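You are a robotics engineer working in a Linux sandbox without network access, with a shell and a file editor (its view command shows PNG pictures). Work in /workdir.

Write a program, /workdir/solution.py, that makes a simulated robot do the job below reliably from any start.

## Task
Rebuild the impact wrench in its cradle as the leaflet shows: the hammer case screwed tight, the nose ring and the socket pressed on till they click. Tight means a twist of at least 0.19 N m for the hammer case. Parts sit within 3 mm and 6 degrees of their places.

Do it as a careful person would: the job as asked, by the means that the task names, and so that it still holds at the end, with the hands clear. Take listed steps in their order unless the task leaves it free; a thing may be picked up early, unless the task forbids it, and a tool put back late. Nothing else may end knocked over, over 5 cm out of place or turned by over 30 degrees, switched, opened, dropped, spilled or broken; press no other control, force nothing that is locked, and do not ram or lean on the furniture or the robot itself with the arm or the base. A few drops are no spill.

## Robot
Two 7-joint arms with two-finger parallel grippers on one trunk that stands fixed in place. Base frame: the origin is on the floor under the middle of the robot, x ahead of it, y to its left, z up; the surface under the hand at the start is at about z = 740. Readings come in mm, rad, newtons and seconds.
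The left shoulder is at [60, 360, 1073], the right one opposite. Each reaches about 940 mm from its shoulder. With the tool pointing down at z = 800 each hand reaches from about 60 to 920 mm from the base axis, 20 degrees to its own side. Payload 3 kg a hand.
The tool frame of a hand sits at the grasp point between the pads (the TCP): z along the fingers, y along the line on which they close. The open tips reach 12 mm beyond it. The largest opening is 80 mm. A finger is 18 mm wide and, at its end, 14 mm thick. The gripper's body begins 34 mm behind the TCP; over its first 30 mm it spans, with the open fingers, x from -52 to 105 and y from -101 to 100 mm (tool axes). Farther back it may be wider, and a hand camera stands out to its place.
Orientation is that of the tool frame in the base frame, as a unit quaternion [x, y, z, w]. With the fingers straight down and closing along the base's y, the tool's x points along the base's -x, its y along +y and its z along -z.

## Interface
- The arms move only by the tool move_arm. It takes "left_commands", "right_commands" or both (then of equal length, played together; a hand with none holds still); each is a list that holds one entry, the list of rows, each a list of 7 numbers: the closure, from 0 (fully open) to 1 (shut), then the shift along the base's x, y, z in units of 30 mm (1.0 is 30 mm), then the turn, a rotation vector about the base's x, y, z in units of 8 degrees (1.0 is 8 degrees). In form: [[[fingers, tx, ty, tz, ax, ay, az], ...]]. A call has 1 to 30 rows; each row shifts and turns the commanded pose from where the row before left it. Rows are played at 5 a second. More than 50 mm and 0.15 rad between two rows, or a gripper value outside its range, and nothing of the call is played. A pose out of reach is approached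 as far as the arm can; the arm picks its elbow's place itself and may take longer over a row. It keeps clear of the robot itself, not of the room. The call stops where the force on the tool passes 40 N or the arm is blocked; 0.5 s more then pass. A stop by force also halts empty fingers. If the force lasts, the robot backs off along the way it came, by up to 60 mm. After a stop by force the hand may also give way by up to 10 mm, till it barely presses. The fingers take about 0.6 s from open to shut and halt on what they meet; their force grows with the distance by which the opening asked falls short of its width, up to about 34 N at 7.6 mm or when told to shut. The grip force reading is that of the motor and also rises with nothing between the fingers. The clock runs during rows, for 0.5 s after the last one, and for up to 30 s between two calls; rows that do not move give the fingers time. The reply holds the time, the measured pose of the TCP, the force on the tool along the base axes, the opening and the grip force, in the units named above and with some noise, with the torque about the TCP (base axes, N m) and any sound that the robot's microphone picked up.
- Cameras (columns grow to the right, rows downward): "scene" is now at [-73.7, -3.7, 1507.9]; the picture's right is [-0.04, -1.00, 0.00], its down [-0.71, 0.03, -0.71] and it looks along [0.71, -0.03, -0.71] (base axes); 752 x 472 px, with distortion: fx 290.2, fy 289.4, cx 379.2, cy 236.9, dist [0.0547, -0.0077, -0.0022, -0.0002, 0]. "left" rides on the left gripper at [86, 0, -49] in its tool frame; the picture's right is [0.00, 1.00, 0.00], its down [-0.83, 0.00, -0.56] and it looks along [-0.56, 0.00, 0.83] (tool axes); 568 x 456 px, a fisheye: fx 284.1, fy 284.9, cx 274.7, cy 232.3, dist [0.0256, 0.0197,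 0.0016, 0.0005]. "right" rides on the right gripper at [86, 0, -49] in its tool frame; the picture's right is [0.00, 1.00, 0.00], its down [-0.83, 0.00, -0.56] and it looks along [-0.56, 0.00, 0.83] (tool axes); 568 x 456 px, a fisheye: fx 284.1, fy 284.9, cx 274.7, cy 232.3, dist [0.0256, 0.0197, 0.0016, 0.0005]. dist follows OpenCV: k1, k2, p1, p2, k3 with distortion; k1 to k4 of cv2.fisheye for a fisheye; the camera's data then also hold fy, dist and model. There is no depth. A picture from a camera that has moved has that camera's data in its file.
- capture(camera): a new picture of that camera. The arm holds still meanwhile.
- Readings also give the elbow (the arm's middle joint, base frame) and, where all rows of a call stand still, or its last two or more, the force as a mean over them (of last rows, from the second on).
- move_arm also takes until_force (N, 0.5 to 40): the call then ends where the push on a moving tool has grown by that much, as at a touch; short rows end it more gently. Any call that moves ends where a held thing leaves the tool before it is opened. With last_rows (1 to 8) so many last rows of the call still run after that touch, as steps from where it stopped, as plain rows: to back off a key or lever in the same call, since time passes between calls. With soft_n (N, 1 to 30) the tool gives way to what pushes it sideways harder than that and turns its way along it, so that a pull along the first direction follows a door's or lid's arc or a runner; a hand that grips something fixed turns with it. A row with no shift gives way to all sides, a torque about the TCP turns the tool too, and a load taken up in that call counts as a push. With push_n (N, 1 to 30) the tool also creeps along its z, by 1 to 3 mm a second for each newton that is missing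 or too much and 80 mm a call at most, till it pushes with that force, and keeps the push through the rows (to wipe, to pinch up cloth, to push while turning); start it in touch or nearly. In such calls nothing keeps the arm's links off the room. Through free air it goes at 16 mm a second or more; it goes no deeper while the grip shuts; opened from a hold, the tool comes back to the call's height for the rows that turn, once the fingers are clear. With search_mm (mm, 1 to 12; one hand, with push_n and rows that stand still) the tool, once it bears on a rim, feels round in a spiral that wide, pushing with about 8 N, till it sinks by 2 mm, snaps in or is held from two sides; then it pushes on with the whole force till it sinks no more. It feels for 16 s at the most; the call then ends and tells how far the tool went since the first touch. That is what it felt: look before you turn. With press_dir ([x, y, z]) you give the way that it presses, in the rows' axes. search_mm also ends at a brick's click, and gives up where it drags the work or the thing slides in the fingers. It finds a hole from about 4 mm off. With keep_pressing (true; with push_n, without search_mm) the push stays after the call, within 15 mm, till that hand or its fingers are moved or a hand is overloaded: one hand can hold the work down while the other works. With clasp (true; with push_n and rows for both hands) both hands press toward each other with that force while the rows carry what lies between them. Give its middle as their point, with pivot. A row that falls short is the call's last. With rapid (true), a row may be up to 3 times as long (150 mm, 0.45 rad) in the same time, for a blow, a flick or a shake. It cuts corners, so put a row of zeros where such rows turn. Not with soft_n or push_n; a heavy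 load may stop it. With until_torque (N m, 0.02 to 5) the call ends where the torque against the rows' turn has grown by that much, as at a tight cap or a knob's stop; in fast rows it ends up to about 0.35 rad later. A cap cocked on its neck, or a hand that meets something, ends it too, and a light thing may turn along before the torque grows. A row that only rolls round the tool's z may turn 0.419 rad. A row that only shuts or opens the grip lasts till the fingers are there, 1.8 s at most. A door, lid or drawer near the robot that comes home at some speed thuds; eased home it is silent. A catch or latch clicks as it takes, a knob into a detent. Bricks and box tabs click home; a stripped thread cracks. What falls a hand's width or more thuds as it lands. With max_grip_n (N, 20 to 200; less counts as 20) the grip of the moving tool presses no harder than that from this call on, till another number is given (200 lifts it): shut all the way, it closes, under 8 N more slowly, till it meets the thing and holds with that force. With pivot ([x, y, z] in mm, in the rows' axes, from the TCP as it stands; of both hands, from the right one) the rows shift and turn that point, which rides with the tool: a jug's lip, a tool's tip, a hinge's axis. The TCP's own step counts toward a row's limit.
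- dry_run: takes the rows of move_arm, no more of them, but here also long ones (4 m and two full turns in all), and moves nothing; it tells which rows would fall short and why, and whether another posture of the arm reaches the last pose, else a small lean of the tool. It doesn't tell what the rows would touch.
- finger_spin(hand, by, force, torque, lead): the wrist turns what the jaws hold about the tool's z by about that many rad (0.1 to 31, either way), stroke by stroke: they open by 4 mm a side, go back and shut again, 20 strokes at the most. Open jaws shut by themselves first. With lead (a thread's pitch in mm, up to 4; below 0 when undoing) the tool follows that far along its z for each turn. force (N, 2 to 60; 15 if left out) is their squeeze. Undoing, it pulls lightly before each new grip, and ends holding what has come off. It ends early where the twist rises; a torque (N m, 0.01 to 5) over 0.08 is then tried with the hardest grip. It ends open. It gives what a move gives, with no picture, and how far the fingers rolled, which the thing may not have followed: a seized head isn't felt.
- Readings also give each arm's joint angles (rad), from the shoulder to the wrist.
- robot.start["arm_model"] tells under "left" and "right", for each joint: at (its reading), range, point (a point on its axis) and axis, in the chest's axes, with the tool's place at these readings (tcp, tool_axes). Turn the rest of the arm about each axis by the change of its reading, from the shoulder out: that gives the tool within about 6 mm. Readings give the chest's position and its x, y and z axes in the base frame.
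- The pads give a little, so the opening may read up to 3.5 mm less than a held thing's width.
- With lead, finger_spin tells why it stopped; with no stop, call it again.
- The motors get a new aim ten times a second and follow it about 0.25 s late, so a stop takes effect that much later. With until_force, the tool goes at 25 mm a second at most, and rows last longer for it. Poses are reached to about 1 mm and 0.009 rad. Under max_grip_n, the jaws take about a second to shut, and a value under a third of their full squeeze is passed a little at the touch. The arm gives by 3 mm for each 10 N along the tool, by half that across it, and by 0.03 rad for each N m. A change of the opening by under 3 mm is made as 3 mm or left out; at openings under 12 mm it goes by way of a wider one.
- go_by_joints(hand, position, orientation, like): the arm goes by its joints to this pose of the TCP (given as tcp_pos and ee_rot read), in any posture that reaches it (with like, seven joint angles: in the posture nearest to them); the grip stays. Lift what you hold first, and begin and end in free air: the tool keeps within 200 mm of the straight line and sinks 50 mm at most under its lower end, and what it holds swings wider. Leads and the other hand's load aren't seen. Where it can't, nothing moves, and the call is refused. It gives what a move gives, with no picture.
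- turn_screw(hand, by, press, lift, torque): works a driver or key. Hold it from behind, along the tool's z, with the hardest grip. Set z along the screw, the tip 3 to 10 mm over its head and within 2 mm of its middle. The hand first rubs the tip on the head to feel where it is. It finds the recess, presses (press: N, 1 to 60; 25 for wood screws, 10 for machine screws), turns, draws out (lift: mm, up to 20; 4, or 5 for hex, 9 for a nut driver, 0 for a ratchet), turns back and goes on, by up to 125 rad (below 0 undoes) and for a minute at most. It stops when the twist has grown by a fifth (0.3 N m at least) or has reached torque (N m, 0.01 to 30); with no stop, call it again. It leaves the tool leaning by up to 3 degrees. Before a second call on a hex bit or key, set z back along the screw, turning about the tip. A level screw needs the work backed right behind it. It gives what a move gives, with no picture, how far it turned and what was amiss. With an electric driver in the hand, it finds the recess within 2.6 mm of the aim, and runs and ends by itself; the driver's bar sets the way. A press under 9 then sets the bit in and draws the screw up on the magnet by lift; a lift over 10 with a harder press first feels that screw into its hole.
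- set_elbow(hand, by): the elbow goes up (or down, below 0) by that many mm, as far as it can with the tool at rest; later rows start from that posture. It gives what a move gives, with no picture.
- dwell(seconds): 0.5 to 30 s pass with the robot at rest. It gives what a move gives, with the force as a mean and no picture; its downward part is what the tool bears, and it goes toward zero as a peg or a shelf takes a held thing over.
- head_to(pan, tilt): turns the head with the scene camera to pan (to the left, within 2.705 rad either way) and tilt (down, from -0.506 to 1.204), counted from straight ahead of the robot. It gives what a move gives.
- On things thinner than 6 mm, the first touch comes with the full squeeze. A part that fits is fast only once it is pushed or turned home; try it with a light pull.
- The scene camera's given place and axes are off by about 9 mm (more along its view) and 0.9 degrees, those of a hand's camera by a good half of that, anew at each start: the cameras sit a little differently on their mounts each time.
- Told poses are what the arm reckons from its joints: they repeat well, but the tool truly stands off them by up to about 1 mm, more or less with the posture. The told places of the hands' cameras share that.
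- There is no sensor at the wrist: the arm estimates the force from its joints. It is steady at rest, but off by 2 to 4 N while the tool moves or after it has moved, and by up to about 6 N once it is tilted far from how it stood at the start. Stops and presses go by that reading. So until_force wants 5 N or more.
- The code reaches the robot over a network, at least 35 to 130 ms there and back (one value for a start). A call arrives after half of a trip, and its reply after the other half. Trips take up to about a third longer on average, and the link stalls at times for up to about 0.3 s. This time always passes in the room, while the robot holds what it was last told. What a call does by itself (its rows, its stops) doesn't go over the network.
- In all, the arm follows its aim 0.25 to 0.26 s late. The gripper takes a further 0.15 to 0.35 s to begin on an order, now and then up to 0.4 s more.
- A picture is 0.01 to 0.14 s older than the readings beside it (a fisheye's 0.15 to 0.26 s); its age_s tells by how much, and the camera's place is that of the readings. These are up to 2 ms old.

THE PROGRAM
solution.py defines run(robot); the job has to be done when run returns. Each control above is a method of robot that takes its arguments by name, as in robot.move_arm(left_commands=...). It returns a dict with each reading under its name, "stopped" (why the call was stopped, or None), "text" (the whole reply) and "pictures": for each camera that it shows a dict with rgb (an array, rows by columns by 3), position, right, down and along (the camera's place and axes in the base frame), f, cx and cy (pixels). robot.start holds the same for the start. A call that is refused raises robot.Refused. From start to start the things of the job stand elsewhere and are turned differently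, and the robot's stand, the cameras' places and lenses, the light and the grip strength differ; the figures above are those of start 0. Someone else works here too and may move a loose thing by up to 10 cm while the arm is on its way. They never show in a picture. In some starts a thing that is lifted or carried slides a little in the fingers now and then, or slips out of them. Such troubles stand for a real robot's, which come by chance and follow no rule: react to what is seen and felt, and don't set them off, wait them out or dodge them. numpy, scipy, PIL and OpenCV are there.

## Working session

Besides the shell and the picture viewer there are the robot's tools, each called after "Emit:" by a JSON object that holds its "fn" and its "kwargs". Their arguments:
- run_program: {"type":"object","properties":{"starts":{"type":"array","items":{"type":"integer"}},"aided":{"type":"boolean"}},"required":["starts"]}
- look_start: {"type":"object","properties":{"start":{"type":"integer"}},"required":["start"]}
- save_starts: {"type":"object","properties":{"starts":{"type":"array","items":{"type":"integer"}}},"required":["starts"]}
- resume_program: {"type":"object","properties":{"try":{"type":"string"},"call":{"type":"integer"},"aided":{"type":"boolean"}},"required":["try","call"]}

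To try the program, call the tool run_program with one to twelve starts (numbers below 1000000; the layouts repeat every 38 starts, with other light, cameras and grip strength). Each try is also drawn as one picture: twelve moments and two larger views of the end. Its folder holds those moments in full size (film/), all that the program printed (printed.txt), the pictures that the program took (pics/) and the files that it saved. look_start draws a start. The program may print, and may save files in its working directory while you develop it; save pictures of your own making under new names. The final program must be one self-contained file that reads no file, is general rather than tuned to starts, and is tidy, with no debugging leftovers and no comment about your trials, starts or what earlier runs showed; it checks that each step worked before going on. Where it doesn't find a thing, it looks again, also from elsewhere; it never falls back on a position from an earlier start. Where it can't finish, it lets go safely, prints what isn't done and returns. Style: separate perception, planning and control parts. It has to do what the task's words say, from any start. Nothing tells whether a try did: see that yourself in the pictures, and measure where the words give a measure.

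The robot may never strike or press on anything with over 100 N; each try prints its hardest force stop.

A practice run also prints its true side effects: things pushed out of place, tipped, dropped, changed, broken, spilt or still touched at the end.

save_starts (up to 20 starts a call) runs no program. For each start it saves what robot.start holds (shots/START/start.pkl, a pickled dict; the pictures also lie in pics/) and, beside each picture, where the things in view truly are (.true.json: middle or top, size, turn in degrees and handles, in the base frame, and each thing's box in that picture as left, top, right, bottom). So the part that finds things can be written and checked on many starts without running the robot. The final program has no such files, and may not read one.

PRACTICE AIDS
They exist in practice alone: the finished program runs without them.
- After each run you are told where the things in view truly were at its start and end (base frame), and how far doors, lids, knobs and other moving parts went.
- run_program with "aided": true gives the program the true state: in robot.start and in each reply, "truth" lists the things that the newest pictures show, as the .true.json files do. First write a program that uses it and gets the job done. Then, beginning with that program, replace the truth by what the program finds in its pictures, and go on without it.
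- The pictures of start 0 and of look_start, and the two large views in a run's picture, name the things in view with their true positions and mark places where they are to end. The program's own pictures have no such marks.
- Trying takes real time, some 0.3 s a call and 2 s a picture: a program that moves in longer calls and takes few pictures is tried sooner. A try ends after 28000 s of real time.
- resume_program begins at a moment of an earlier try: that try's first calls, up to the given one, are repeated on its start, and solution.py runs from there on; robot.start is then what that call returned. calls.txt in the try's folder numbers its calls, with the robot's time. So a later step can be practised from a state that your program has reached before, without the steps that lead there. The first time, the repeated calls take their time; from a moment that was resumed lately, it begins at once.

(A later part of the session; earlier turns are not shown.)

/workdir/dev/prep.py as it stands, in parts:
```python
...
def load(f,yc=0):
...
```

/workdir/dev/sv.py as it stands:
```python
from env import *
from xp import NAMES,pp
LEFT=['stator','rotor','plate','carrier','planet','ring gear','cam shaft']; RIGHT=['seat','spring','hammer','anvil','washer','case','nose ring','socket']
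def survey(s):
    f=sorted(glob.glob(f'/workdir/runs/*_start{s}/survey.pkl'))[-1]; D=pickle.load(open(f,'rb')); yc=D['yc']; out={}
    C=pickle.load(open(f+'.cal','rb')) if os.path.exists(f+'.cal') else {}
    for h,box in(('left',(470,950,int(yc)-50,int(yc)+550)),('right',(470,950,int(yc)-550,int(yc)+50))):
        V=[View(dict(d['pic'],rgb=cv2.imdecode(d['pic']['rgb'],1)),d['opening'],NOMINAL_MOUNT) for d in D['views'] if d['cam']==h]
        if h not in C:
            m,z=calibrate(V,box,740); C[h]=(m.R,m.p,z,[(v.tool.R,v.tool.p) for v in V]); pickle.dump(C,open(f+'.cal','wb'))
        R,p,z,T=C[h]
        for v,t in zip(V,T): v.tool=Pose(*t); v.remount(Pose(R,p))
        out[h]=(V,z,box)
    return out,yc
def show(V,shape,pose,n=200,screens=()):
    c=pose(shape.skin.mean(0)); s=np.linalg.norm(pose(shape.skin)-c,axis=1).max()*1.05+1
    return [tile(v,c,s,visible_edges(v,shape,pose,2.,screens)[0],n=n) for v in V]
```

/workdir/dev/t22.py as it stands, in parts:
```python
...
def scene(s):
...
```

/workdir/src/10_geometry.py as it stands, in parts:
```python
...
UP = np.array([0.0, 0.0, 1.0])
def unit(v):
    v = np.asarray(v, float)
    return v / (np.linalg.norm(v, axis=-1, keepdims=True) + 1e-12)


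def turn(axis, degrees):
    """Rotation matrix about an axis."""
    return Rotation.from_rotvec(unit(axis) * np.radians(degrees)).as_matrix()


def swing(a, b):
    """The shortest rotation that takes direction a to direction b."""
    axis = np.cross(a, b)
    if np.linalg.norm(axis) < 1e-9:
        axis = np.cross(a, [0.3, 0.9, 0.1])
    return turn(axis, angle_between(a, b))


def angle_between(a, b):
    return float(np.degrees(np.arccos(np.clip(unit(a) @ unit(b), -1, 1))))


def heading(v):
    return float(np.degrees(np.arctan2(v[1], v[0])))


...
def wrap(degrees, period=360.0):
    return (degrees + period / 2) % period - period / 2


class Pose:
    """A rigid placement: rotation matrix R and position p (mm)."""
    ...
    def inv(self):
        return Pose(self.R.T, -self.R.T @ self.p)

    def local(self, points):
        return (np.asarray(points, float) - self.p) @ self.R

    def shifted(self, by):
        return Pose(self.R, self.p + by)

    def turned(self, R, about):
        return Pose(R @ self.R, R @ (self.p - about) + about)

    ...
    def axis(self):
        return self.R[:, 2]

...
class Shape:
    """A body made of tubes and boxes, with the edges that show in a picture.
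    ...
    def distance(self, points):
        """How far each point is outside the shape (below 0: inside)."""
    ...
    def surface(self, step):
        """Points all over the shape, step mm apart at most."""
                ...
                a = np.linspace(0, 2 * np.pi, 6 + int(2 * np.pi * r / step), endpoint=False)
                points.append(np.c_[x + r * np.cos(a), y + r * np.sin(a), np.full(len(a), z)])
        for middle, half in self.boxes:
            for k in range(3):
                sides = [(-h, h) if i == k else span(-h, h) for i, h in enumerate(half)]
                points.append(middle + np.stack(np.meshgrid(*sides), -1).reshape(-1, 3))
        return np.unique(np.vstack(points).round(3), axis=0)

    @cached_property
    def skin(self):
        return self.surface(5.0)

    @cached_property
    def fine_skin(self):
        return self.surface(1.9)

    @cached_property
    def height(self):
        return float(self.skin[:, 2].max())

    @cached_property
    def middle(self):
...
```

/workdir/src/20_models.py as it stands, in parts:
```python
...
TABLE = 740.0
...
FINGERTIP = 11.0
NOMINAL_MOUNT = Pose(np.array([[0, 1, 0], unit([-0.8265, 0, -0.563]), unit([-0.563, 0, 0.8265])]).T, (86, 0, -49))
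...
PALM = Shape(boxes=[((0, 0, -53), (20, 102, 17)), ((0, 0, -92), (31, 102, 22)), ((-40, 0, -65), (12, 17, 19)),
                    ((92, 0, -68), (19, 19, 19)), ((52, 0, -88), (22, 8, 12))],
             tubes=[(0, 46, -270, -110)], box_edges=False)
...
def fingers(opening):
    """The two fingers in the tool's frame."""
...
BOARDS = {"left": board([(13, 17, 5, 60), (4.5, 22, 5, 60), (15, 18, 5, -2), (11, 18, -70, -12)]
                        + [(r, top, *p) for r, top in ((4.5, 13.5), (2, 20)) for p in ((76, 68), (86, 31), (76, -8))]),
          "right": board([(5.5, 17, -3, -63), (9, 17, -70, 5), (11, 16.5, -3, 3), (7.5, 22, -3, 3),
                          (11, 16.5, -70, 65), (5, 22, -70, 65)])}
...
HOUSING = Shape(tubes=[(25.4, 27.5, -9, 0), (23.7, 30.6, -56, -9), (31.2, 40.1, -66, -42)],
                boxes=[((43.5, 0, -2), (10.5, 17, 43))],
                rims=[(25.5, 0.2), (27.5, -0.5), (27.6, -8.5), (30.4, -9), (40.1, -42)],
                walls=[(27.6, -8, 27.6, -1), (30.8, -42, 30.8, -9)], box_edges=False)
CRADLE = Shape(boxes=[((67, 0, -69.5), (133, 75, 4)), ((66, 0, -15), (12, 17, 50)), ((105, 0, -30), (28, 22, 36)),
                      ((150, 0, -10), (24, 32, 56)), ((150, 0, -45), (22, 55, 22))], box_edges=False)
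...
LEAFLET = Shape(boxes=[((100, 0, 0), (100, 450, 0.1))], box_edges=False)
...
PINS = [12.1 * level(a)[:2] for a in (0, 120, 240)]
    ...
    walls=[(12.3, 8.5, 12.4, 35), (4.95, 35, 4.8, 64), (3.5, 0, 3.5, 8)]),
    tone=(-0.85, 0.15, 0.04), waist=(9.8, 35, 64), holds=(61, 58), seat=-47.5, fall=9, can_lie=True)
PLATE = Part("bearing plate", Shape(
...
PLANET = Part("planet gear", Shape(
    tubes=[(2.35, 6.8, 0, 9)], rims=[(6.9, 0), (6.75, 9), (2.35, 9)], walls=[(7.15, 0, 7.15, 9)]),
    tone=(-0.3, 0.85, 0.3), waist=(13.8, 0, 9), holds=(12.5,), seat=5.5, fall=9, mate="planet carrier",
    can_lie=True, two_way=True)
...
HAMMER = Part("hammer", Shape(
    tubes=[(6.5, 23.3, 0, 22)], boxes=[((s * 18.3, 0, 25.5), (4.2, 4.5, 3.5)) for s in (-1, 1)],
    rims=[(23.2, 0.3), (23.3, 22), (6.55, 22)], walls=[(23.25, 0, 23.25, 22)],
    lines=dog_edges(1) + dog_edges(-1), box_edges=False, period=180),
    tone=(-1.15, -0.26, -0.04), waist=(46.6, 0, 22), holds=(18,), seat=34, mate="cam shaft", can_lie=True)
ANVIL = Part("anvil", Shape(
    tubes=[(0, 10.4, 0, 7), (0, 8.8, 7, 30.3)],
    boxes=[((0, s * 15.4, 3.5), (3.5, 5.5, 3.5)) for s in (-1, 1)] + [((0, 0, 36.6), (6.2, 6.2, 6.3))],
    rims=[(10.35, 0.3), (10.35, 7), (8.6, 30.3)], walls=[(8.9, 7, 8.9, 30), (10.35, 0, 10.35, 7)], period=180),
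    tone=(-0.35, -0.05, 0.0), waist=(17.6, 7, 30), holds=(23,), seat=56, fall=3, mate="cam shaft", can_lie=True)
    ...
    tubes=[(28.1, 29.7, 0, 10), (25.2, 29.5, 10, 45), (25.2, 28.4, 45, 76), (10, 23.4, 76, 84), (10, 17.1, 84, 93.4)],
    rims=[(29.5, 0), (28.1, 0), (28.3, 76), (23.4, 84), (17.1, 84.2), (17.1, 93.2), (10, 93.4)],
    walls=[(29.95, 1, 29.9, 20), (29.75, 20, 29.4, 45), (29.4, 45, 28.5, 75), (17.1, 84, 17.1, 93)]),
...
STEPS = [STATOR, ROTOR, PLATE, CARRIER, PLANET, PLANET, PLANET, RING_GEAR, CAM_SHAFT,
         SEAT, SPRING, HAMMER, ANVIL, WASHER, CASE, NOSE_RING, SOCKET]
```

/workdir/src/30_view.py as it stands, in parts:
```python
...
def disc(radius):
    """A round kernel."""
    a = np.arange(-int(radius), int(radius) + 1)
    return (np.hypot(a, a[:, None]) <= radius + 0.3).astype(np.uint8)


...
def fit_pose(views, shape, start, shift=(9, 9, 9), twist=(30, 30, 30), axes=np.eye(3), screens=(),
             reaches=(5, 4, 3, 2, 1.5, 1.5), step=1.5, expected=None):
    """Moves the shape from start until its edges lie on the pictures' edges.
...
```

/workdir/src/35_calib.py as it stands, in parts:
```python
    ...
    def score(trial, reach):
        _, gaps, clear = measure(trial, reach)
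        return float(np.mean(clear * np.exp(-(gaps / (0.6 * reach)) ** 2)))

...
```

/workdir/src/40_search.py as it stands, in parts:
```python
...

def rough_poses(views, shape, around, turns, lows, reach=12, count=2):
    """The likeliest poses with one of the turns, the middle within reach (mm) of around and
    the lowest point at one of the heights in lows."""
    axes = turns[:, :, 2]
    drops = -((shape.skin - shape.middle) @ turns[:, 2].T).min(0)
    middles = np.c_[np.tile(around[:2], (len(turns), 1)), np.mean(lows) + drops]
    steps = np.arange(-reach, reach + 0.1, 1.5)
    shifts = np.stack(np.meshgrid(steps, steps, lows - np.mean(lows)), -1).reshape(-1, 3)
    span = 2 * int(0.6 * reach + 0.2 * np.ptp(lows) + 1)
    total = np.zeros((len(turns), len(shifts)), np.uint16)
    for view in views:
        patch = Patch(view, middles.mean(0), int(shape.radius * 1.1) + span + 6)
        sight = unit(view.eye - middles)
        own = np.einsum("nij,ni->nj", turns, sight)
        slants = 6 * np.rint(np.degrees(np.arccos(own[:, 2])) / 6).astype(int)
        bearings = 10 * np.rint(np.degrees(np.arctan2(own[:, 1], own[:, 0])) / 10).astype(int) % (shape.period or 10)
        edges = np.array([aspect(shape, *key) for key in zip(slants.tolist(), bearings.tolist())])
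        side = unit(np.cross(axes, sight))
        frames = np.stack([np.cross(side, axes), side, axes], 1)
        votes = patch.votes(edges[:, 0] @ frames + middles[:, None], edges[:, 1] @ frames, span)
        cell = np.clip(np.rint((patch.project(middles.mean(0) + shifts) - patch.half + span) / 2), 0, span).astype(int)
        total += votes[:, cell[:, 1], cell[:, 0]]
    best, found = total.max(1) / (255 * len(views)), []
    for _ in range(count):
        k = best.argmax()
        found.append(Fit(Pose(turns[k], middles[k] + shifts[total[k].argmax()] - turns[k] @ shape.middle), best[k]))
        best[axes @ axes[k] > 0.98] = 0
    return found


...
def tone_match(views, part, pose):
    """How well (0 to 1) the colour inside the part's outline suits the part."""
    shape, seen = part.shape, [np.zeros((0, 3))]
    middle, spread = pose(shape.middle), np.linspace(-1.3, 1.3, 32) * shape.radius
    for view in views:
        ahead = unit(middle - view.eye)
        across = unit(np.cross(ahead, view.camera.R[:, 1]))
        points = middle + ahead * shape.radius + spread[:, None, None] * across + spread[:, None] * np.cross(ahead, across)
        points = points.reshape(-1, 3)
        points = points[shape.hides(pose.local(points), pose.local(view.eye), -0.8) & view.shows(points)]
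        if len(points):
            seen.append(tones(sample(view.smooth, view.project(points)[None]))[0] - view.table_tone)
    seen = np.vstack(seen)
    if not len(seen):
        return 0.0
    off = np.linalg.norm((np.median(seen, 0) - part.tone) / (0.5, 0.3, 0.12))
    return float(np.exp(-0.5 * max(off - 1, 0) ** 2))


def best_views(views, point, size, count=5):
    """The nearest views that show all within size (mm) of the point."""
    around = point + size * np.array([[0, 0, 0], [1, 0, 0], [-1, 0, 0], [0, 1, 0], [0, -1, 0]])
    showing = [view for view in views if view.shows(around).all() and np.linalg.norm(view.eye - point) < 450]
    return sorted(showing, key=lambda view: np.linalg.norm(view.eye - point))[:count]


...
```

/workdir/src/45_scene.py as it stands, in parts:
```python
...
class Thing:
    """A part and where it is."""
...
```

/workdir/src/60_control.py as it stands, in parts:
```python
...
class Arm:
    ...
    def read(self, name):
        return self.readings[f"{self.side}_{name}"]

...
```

View /workdir/pics/a.png

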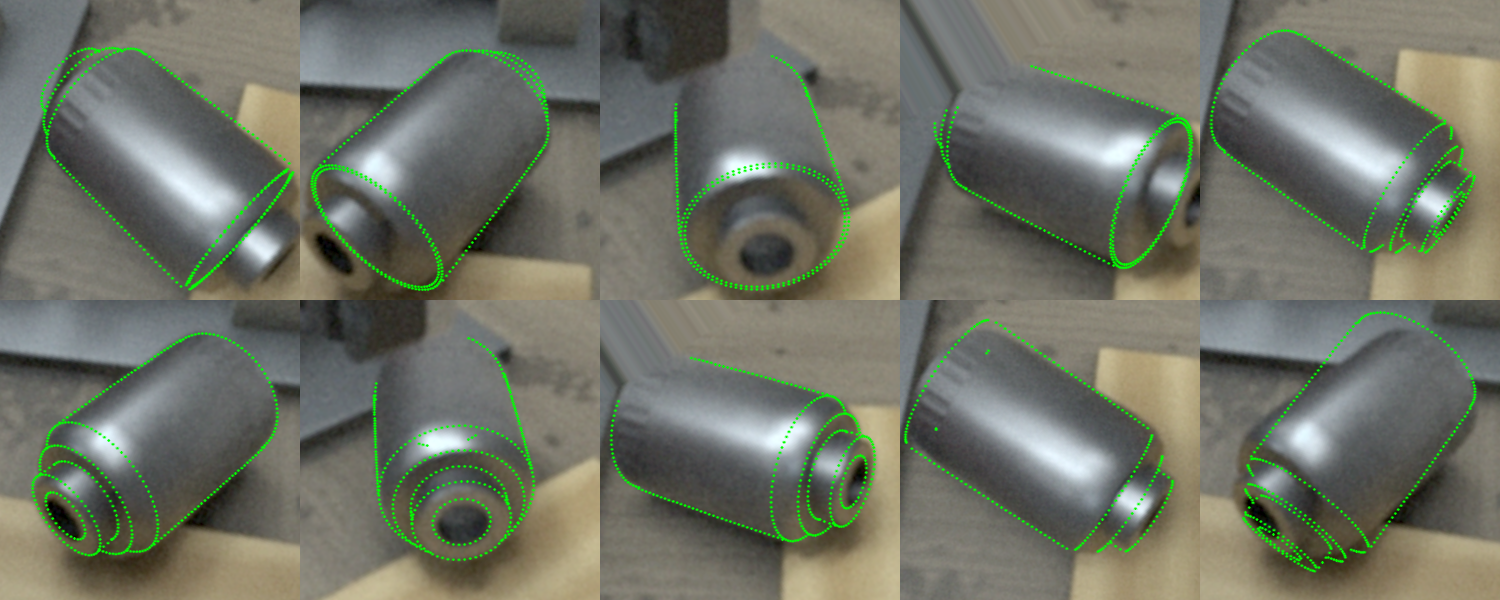

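```bash
cd /workdir && python3 - <<'E'
p='/workdir/src/20_models.py'; s=open(p).read()
s=s.replace("rims=[(29.5, 0), (28.1, 0), (28.3, 76), (23.4, 84), (17.1, 84.2), (17.1, 93.2), (10, 93.4)],","rims=[(29.5, 0), (28.3, 76), (17.1, 93.2), (10, 93.4)],")
s=s.replace("tone=(-0.85, 0.15, 0.04)","tone=(-0.8, 0.25, 0.06)")
open(p,'w').write(s)
p='/workdir/src/40_search.py'; s=open(p).read()
s=s.replace("reach=12, count=2)","reach=12, count=3)").replace("max(off - 1, 0)","max(off - 1.3, 0)")
open(p,'w').write(s)
E
cat > src/50_plan.py <<'E'
# ======================================================================
# Planning
# ======================================================================

SIDES = {"left": 1, "right": -1}


def tool_axes(yaw=0.0, lean=0.0):
    """The tool pointing down, then leaning its tip away from the camera's side, then turned."""
    return turn(UP, yaw) @ turn((0, 1, 0), -lean) @ np.diag([-1.0, 1.0, -1.0])


def camera_at(point, yaw=0.0, lean=0.0):
    """The tool's pose that puts its camera at a point."""
    R = tool_axes(yaw, lean)
    return Pose(R, point - R @ NOMINAL_MOUNT.p)


def lean_of(tool):
    return angle_between(tool.axis, -UP)


def shoulder(side):
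    return np.array([60.0, 360.0 * SIDES[side], 1073.0])


def wrist_turn(side, tool):
    """The tool's yaw, counted on from the middle of the wrist's range."""
    middle = heading(tool.p - 150 * tool.axis - shoulder(side)) - 45 * SIDES[side]
    yaw = heading(-(swing(tool.axis, -UP) @ tool.R)[:, 0])
    return middle + wrap(yaw - middle), abs(wrap(yaw - middle))


def in_reach(side, tool):
    """Whether the arm is long enough and the wrist turns far enough."""
    wrist = tool.p - 207 * tool.axis - shoulder(side)
    along = wrist @ tool.axis
    stretch = np.hypot(along, np.linalg.norm(wrist - along * tool.axis) - 88)
    return 260 < stretch < 708 and wrist_turn(side, tool)[1] < 152


class Relief:
    """The heights of everything on the bench, on a grid of 1 mm."""

    CORNER, SIZE = np.array([200, -900]), np.array([1000, 1800])

    def __init__(self, solids):
        self.top = np.full(self.SIZE, TABLE, np.float32)
        for shape, pose in solids:
            points = pose(shape.fine_skin)
            np.maximum.at(self.top, self._cells(points), points[:, 2].astype(np.float32))
        self._widened = {}

    def _cells(self, points):
        return tuple(np.clip(np.rint(points[:, :2] - self.CORNER).astype(int), 0, self.SIZE - 1).T)

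    def gap(self, points, margin):
        """How far the points may sink before one is within margin (sideways) of something."""
        if margin not in self._widened:
            self._widened[margin] = cv2.dilate(self.top, disc(margin))
        return float(np.min(points[:, 2] - self._widened[margin][self._cells(points)]))

    def hand_gap(self, tool, opening, margin=2):
        """How far the hand may sink; the body keeps more distance than the fingers."""
        return min(self.gap(tool(fingers(opening).skin), margin), self.gap(tool(PALM.coarse_skin), margin + 5) - 3)


@dataclass
class Grasp:
    """Where the tool goes to take a part, and with what opening."""
    tool: Pose
    opening: float
    cost: float


def pad_contact(part, tool):
    """The length of the part's waist that lies between the pads, with the tool in the part's frame."""
    _, low, high = part.waist
    points = tool.local(np.arange(low + 0.25, high, 0.5)[:, None] * UP)
    return 0.5 * np.sum((np.abs(points[:, 0]) < 9) & (points[:, 2] > -7) & (points[:, 2] < FINGERTIP))


def fouls(part, tool):
    """Whether the hand would touch the part anywhere but at its waist."""
    width = part.waist[0]
    return (part.shape.distance(tool(fingers(width + 2).skin)).min() < 0.3
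            or PALM.distance(tool.local(part.shape.skin)).min() < 1.5)


def grasps(side, thing, relief, slants):
    """The possible grasps of a thing, the cheapest first; slants are the angles off its axis to try."""
    part, pose, found = thing.part, thing.pose, []
    width, low, high = part.waist
    level_roll = heading(pose.R.T @ np.cross(UP, pose.axis)) - 90
    for roll, slant in product(level_roll + np.arange(0, 360, 15), slants):
        R = pose.R @ tool_axes(roll, slant)
        if R[2, 2] > -0.5:
            continue
        for hold, spare in product(part.holds, (13, 8)):
            tool, opening = Pose(R, pose(hold * UP)), min(width + spare, 80)
            if not in_reach(side, tool):
                break
            back = max(0.0, 0.5 - min(relief.hand_gap(tool, w) for w in (opening, width))) / -R[2, 2]
            tool = tool.shifted(-back * tool.axis)
            contact = pad_contact(part, pose.inv() @ tool)
            if contact < min(5, 0.6 * (high - low)) or fouls(part, pose.inv() @ tool):
                continue
            if min(relief.hand_gap(tool.shifted(-way * tool.axis), opening) for way in (0, 8, 20, 40)) < 0.3:
                continue
            cramped = relief.hand_gap(tool, opening, 6) < 0
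            cost = (abs(slant) / 15 + lean_of(tool) / 30 + wrist_turn(side, tool)[1] / 150 + back / 4
                    + 8 / contact + 1.5 * cramped + (13 - spare) / 5 + 8 * R[2, 1] ** 2)
            found.append(Grasp(tool, opening, cost))
    return sorted(found, key=lambda grasp: grasp.cost)


@dataclass
class Setting:
    """How a held part is set on the stack: its home, and how far above it the fingers let go."""
    home: Pose
    fall: float
    cost: float


def settings(side, part, held, homes, relief):
    """The ways to bring a part, held so in the tool's frame, to one of its homes; the cheapest first."""
    found, opening = [], part.waist[0] + 6
    for home in homes:
        tool = home @ held.inv()
        if not in_reach(side, tool) or lean_of(tool) > 66:
            continue
        fall = max(0.0, 0.6 - min(relief.hand_gap(tool, w) for w in (opening, part.waist[0])))
        if fall <= part.fall:
            cramped = relief.hand_gap(tool.shifted(fall * UP), opening, 4) < 0
            outward = unit(tool.p - shoulder(side))[:2] @ tool.axis[:2]
            slantwise = abs(wrap(heading(tool.R[:, 1]) - 90 + 50 * SIDES[side], 180))
            found.append(Setting(home, fall, fall / 4 + cramped - 4 * outward + slantwise / 60
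                                 + wrist_turn(side, tool)[1] / 100))
    return sorted(found, key=lambda setting: setting.cost)


def route(side, start, goal, relief, opening, load=None, clearance=12):
    """Poses that lead from start to goal over everything; load holds points that ride with the tool."""
    riders = np.vstack([fingers(opening).skin, PALM.coarse_skin] + ([] if load is None else [load]))
    yaws = [wrist_turn(side, tool)[0] for tool in (start, goal)]
    count = 1 + int(max(np.linalg.norm((goal.p - start.p)[:2]) / 24, abs(yaws[1] - yaws[0]) / 7.5,
                        angle_between(start.axis, goal.axis) / 6))
    poses = []
    for share in np.linspace(0, 1, count + 1):
        lean = swing(-UP, unit(start.axis + share * (goal.axis - start.axis)))
        poses.append(Pose(lean @ tool_axes(yaws[0] + share * (yaws[1] - yaws[0])), start.p + share * (goal.p - start.p)))
    heights = np.array([pose.p[2] + max(0.0, clearance - relief.gap(pose(riders), 16)) for pose in poses])
    heights = np.minimum(np.maximum.accumulate(heights), np.maximum.accumulate(heights[::-1])[::-1])
    return [Pose(pose.R, (*pose.p[:2], z)) for pose, z in zip(poses, heights)] + [goal]
E
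python3 - <<'E'
p='/workdir/src/10_geometry.py'; s=open(p).read()
s=s.replace('''    @cached_property
    def fine_skin(self):''','''    @cached_property
    def coarse_skin(self):
        return self.surface(12.0)

    @cached_property
    def fine_skin(self):''').replace("return self.surface(5.0)","return self.surface(4.0)")
open(p,'w').write(s)
E
cat > dev/t24.py <<'E'
from sv import *
BY={p.name:p for p in STEPS}
print(len(PALM.coarse_skin),len(fingers(30).skin))
for s in map(int,sys.argv[1:]):
    d=pickle.load(open(f'/workdir/dev/scene{s}.pkl','rb')); H=Pose(None,d['H'])
    fixed=[(HOUSING,H),(CRADLE,H),(LEAFLET,Pose(*d['L']))]+[(BOARDS[h],Pose(*b)) for h,b in zip(('left','right'),d['B'])]
    loose=[Thing(BY[n],Pose(R,p)) for n,R,p in d['things']]; stack=[]; print(s)
    for part in STEPS:
        t0=time.time(); th=next((t for t in loose if t.part is part),None)
        if th is None: continue
        loose.remove(th); side='left' if th.pose.p[1]>H.p[1] else 'right'
        rel=Relief(fixed+[t.solid for t in loose+stack])
        off=np.r_[PINS[sum(t.part is PLANET for t in stack)],0] if part is PLANET else 0
        y0=90 if part in(HAMMER,ANVIL) else 0
        homes=[Pose(turn(UP,y0+y),H.p+off+part.seat*UP) for y in range(0,360,part.shape.period or 15)]
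        opts=[th]+([Thing(part,th.pose@Pose(turn((1,0,0),180),part.shape.height*UP))] if part.two_way else [])
        G=sorted([(g,t) for t in opts for g in grasps(side,t,rel,[0]+[k*a for a in(10,20,30,38,45,52,60) for k in(1,-1)])],key=lambda q:q[0].cost); t1=time.time()
        best=None
        for g,t in G[:400]:
            if best and g.cost>best[0]+1: break
            S_=settings(side,part,g.tool.inv()@t.pose,homes,rel)
            if S_ and (best is None or g.cost+S_[0].cost<best[0]): best=(g.cost+S_[0].cost,g,t,S_[0])
        stack.append(Thing(part,homes[0]))
        if best:
            c,g,t,se=best; tool=se.home@(g.tool.inv()@t.pose).inv()
            if '-v' in os.environ.get('V','') or c>4.5 or time.time()-t0>4: print(f'   {part.name:14} {th.middle.round()} t{th.pose.tilt:.0f} n{len(G)} cost {c:.1f} slant {lean_of(tool):.0f} lean {lean_of(g.tool):.0f} open {g.opening-part.waist[0]:.0f} contact {pad_contact(part,t.pose.inv()@g.tool)} fall {se.fall:.1f} yaw {wrist_turn(side,g.tool)[0]:.0f}>{wrist_turn(side,tool)[0]:.0f} {t1-t0:.1f}s+{time.time()-t1:.1f}')
        else: print(f'   {part.name:14} NONE n{len(G)}',th.middle.round(),f't{th.pose.tilt:.0f}@{heading(th.pose.axis):.0f}')
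E
V=-v python3 dev/t24.py 0; python3 dev/t24.py 2 4 5 6 7 8
```

```text
1449 918
0
   stator         [821. 355. 762.] t19 n144 cost 8.4 slant 20 lean 1 open 13 contact 8.5 fall 24.5 yaw 4>-26 0.4s+0.6
   rotor          [582. 221. 781.] t0 n1068 cost 1.2 slant 0 lean 0 open 13 contact 14.0 fall 0.0 yaw -67>-37 1.1s+0.8
   bearing plate  [687. 144. 754.] t22 n118 cost 4.2 slant 0 lean 22 open 13 contact 6.5 fall 6.1 yaw -71>-37 0.3s+0.4
   planet carrier [576. 371. 754.] t15 n28 cost 6.5 slant 10 lean 8 open 13 contact 2.5 fall 0.4 yaw -57>-173 0.2s+0.0
   planet gear    [764. 332. 758.] t2 n236 cost 4.3 slant 20 lean 19 open 13 contact 8.0 fall 2.4 yaw -57>4 0.3s+0.8
   planet gear    [776. 293. 758.] t1 n302 cost 3.9 slant 10 lean 10 open 13 contact 7.5 fall 8.4 yaw -55>-55 0.3s+0.9
   planet gear    [769. 254. 758.] t2 n318 cost 5.8 slant 10 lean 9 open 13 contact 7.5 fall 8.4 yaw -50>-125 0.4s+1.3
   ring gear      [559. 155. 751.] t13 n346 cost 2.2 slant 10 lean 4 open 13 contact 11.0 fall 0.0 yaw -159>-34 0.4s+0.4
   cam shaft      [668. 379. 769.] t18 n424 cost 1.9 slant 0 lean 18 open 13 contact 18.0 fall 0.0 yaw -41>-76 0.5s+0.1
   spring seat    [ 637. -206.  762.] t0 n310 cost 4.8 slant 0 lean 0 open 13 contact 3.0 fall 5.1 yaw 57>27 0.4s+1.0
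   spring         [ 556. -232.  751.] t0 n343 cost 1.2 slant 0 lean 0 open 13 contact 16.0 fall 0.0 yaw 15>45 0.4s+0.2
   hammer         [ 615. -344.  763.] t1 n428 cost 1.1 slant 0 lean 1 open 13 contact 15.0 fall 0.6 yaw 50>46 0.6s+0.1
   anvil          [ 721. -148.  768.] t21 n76 cost 2.4 slant 20 lean 5 open 13 contact 18.5 fall 0.0 yaw 110>10 0.3s+0.0
   thrust washer  [ 709. -262.  760.] t0 n174 cost 4.1 slant 0 lean 0 open 13 contact 3.0 fall 4.6 yaw 55>55 0.3s+0.6
   hammer case    NONE n0 [ 811. -187.  779.] t91@1
   nose ring      [ 791. -304.  755.] t0 n270 cost 1.2 slant 0 lean 0 open 13 contact 9.0 fall 0.0 yaw 53>53 0.4s+0.3
   socket         [ 743. -391.  754.] t88 n30 cost 3.8 slant 38 lean 50 open 13 contact 23.0 fall 0.0 yaw -109>45 0.1s+0.0
1449 918
2
   stator         [573. 325. 762.] t20 n420 cost 8.2 slant 0 lean 20 open 13 contact 8.0 fall 22.1 yaw -17>-32 0.7s+2.0
   rotor          NONE n0 [874. 234. 751.] t92@-5
   bearing plate  [681. 237. 755.] t1 n52 cost 5.4 slant 20 lean 19 open 13 contact 7.0 fall 8.5 yaw 38>-32 0.3s+0.2
   planet carrier [693. 286. 763.] t16 n42 cost 5.2 slant 0 lean 16 open 13 contact 4.0 fall 0.4 yaw -68>18 0.2s+0.0
   planet gear    [780. 259. 758.] t2 n286 cost 5.9 slant 10 lean 12 open 13 contact 7.5 fall 8.4 yaw -49>-124 0.3s+1.2
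   spring seat    [ 619. -202.  762.] t1 n344 cost 4.9 slant 0 lean 1 open 13 contact 3.0 fall 5.1 yaw 57>27 0.4s+1.1
   anvil          NONE n0 [ 677. -126.  750.] t96@108
   hammer case    NONE n0 [ 773. -125.  770.] t91@1
4
   stator         [589. 349. 765.] t1 n444 cost 7.3 slant 0 lean 1 open 13 contact 8.0 fall 22.1 yaw -46>-31 0.6s+2.1
   planet carrier [712. 147. 754.] t17 n36 cost 6.5 slant 20 lean 10 open 13 contact 2.5 fall 1.0 yaw -120>-12 0.2s+0.0
   planet gear    [785. 295. 759.] t1 n232 cost 4.6 slant 30 lean 31 open 13 contact 7.5 fall 6.3 yaw -48>-48 0.3s+0.9
   planet gear    [776. 335. 758.] t1 n264 cost 6.4 slant 10 lean 11 open 13 contact 6.0 fall 6.6 yaw 18>-117 0.3s+1.2
   spring seat    [ 655. -180.  761.] t2 n238 cost 4.7 slant 0 lean 2 open 13 contact 3.0 fall 5.1 yaw 67>37 0.4s+0.9
   hammer case    NONE n0 [ 825. -172.  778.] t91@-56
5
   stator         [793. 158. 763.] t25 n90 cost 8.1 slant 10 lean 15 open 13 contact 8.0 fall 23.5 yaw -87>-39 0.2s+0.4
   planet carrier [633. 384. 753.] t15 n59 cost 6.1 slant 10 lean 5 open 13 contact 4.0 fall 3.0 yaw -89>5 0.2s+0.0
   planet gear    [792. 299. 758.] t1 n264 cost 5.0 slant 10 lean 11 open 13 contact 7.5 fall 8.0 yaw -50>-5 0.3s+1.0
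   planet gear    [784. 261. 758.] t1 n274 cost 4.9 slant 30 lean 30 open 13 contact 9.0 fall 7.6 yaw -6>-66 0.3s+1.0
   planet gear    [780. 339. 758.] t1 n288 cost 5.8 slant 10 lean 9 open 13 contact 7.5 fall 8.4 yaw -50>-125 0.3s+1.2
   spring seat    [ 624. -196.  761.] t1 n322 cost 4.9 slant 0 lean 1 open 13 contact 3.0 fall 5.1 yaw 56>26 0.4s+1.0
   anvil          NONE n0 [ 652. -129.  749.] t95@139
   hammer case    NONE n0 [ 785. -171.  778.] t91@50
   socket         [ 801. -376.  758.] t106 n4 cost 7.0 slant 60 lean 49 open 13 contact 13.5 fall 0.0 yaw -94>46 0.1s+0.0
6
   stator         [589. 326. 765.] t1 n478 cost 7.5 slant 0 lean 1 open 13 contact 8.0 fall 22.1 yaw -41>-26 0.6s+2.1
   planet carrier [633. 220. 759.] t1 n28 cost 4.6 slant 0 lean 1 open 13 contact 3.5 fall 0.3 yaw -95>1 0.2s+0.0
   planet gear    [765. 327. 758.] t0 n234 cost 4.5 slant 30 lean 30 open 13 contact 9.0 fall 3.8 yaw -38>-8 0.3s+0.9
   planet gear    [773. 287. 759.] t3 n264 cost 4.8 slant 30 lean 27 open 13 contact 8.5 fall 7.0 yaw -79>-65 0.3s+1.0
   planet gear    [762. 249. 759.] t2 n316 cost 5.9 slant 10 lean 12 open 13 contact 7.5 fall 8.4 yaw -48>-123 0.4s+1.4
   spring seat    [ 631. -200.  761.] t1 n292 cost 4.6 slant 0 lean 1 open 13 contact 3.0 fall 5.1 yaw 66>36 0.4s+1.0
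   socket         [ 810. -366.  763.] t92 n2 cost 7.8 slant 60 lean 35 open 13 contact 10.5 fall 0.0 yaw 57>45 0.1s+0.0
7
   stator         [575. 360. 762.] t18 n434 cost 8.0 slant 0 lean 18 open 13 contact 8.0 fall 22.1 yaw -37>-31 0.6s+2.2
   rotor          NONE n0 [625. 113. 753.] t91@-94
   planet gear    [777. 250. 758.] t3 n232 cost 4.7 slant 0 lean 3 open 13 contact 5.5 fall 7.9 yaw -4>-49 0.3s+0.9
   planet gear    [779. 328. 758.] t1 n288 cost 5.8 slant 10 lean 9 open 13 contact 7.5 fall 8.4 yaw -46>-121 0.4s+1.2
   spring seat    [ 631. -200.  761.] t1 n318 cost 4.7 slant 0 lean 1 open 13 contact 3.0 fall 5.1 yaw 62>32 0.4s+1.1
   hammer case    NONE n0 [ 893. -118.  770.] t91@-58
   socket         NONE n0 [ 760. -485.  753.] t89@-10
8
   stator         [554. 319. 760.] t13 n432 cost 7.9 slant 0 lean 13 open 13 contact 8.0 fall 22.1 yaw -32>-32 0.5s+1.9
   rotor          [746. 424. 753.] t92 n26 cost 5.5 slant 45 lean 47 open 13 contact 16.5 fall 0.0 yaw 87>-45 0.1s+0.0
   planet gear    [776. 256. 759.] t2 n282 cost 4.5 slant 30 lean 28 open 13 contact 9.0 fall 7.4 yaw -83>-52 0.3s+1.1
   planet gear    [776. 335. 759.] t1 n164 cost 6.7 slant 10 lean 10 open 13 contact 7.5 fall 8.4 yaw -55>-115 0.3s+0.7
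   spring seat    [ 631. -200.  761.] t2 n358 cost 4.8 slant 0 lean 2 open 13 contact 3.0 fall 5.1 yaw 59>30 0.4s+1.2
```

```bash
cd /workdir && cat > dev/t25.py <<'E'
from t22 import *
for s in(0,3,7):
    D,H,B,L,box=scene(s)
    for h in D:
        W=best_views(D[h],H.p,10); t0=time.time()
        r=rough_poses(W,HOUSING,H.p+[12,-9,0],np.eye(3)[None],TABLE+RIM_HEIGHT-66+np.array([-1.,0,1]),33,1)[0]
        f=fit_pose(W,HOUSING,r.pose,(3,3,3),(.01,.01,.01)); o=[]
        for a,b in(((-50,-70),(-50,70)),((200,-70),(200,70)),((-40,75),(190,75)),((-40,-75),(190,-75))):
            sh=Shape(boxes=[((75,0,-69.5),(1,1,1))],box_edges=False,lines=[((*a,-65.7),(*b,-65.7))])
            g=fit_pose(best_views(D[h],H.p+[(a[0]+b[0])/2,(a[1]+b[1])/2,-65],10),sh,f.pose,(4,4,.5),(.01,.01,.01),reaches=(5,3,2),step=4,screens=[(HOUSING,H)]); o.append(f'{g.pose.p-f.pose.p} {g.score:.2f}')
        print(s,h,len(W),r.score.round(2),f.pose.p,round(f.score,2),*o)
E
python3 dev/t25.py
```

```text
0 left 3 0.37 [665.6    1.23 814.91] 0.49 [-2.51 -0.   -0.05] 0.46 [ 0.41  0.   -0.09] 0.34 [-0.    2.7   0.79] 0.78 [-0.   -1.13  0.02] 0.11
0 right 3 0.38 [664.52   0.99 815.32] 0.56 [2.72 0.   0.32] 0.48 [ 0.9  -0.   -0.09] 0.38 [ 0.   -1.43 -0.03] 0.09 [-0.   -3.18  2.11] 0.84
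3 left 3 0.44 [665.64 -99.87 814.96] 0.64 [-2.58 -0.    0.16] 0.56 [ 0.87  0.   -0.07] 0.44 [-0.    2.89  2.02] 0.87 [ 0.    1.61 -0.04] 0.10
3 right 3 0.41 [666.22 -99.34 814.1 ] 0.49 [2.43 0.   0.24] 0.45 [ 1.11 -0.   -0.02] 0.29 [-0.   -0.15  0.  ] 0.14 [-0.   -3.06  1.85] 0.68
7 left 3 0.41 [664.25   0.16 814.77] 0.58 [3.01 0.   0.11] 0.37 [ 0.61  0.   -0.02] 0.37 [-0.    3.08  1.8 ] 0.83 [-0.   -0.17  0.  ] 0.06
7 right 3 0.44 [665.84   0.05 814.8 ] 0.59 [2.57 0.   0.29] 0.50 [ 0.88 -0.   -0.06] 0.43 [ 0.   -0.72 -0.03] 0.14 [-0.   -2.87  1.43] 0.77
```

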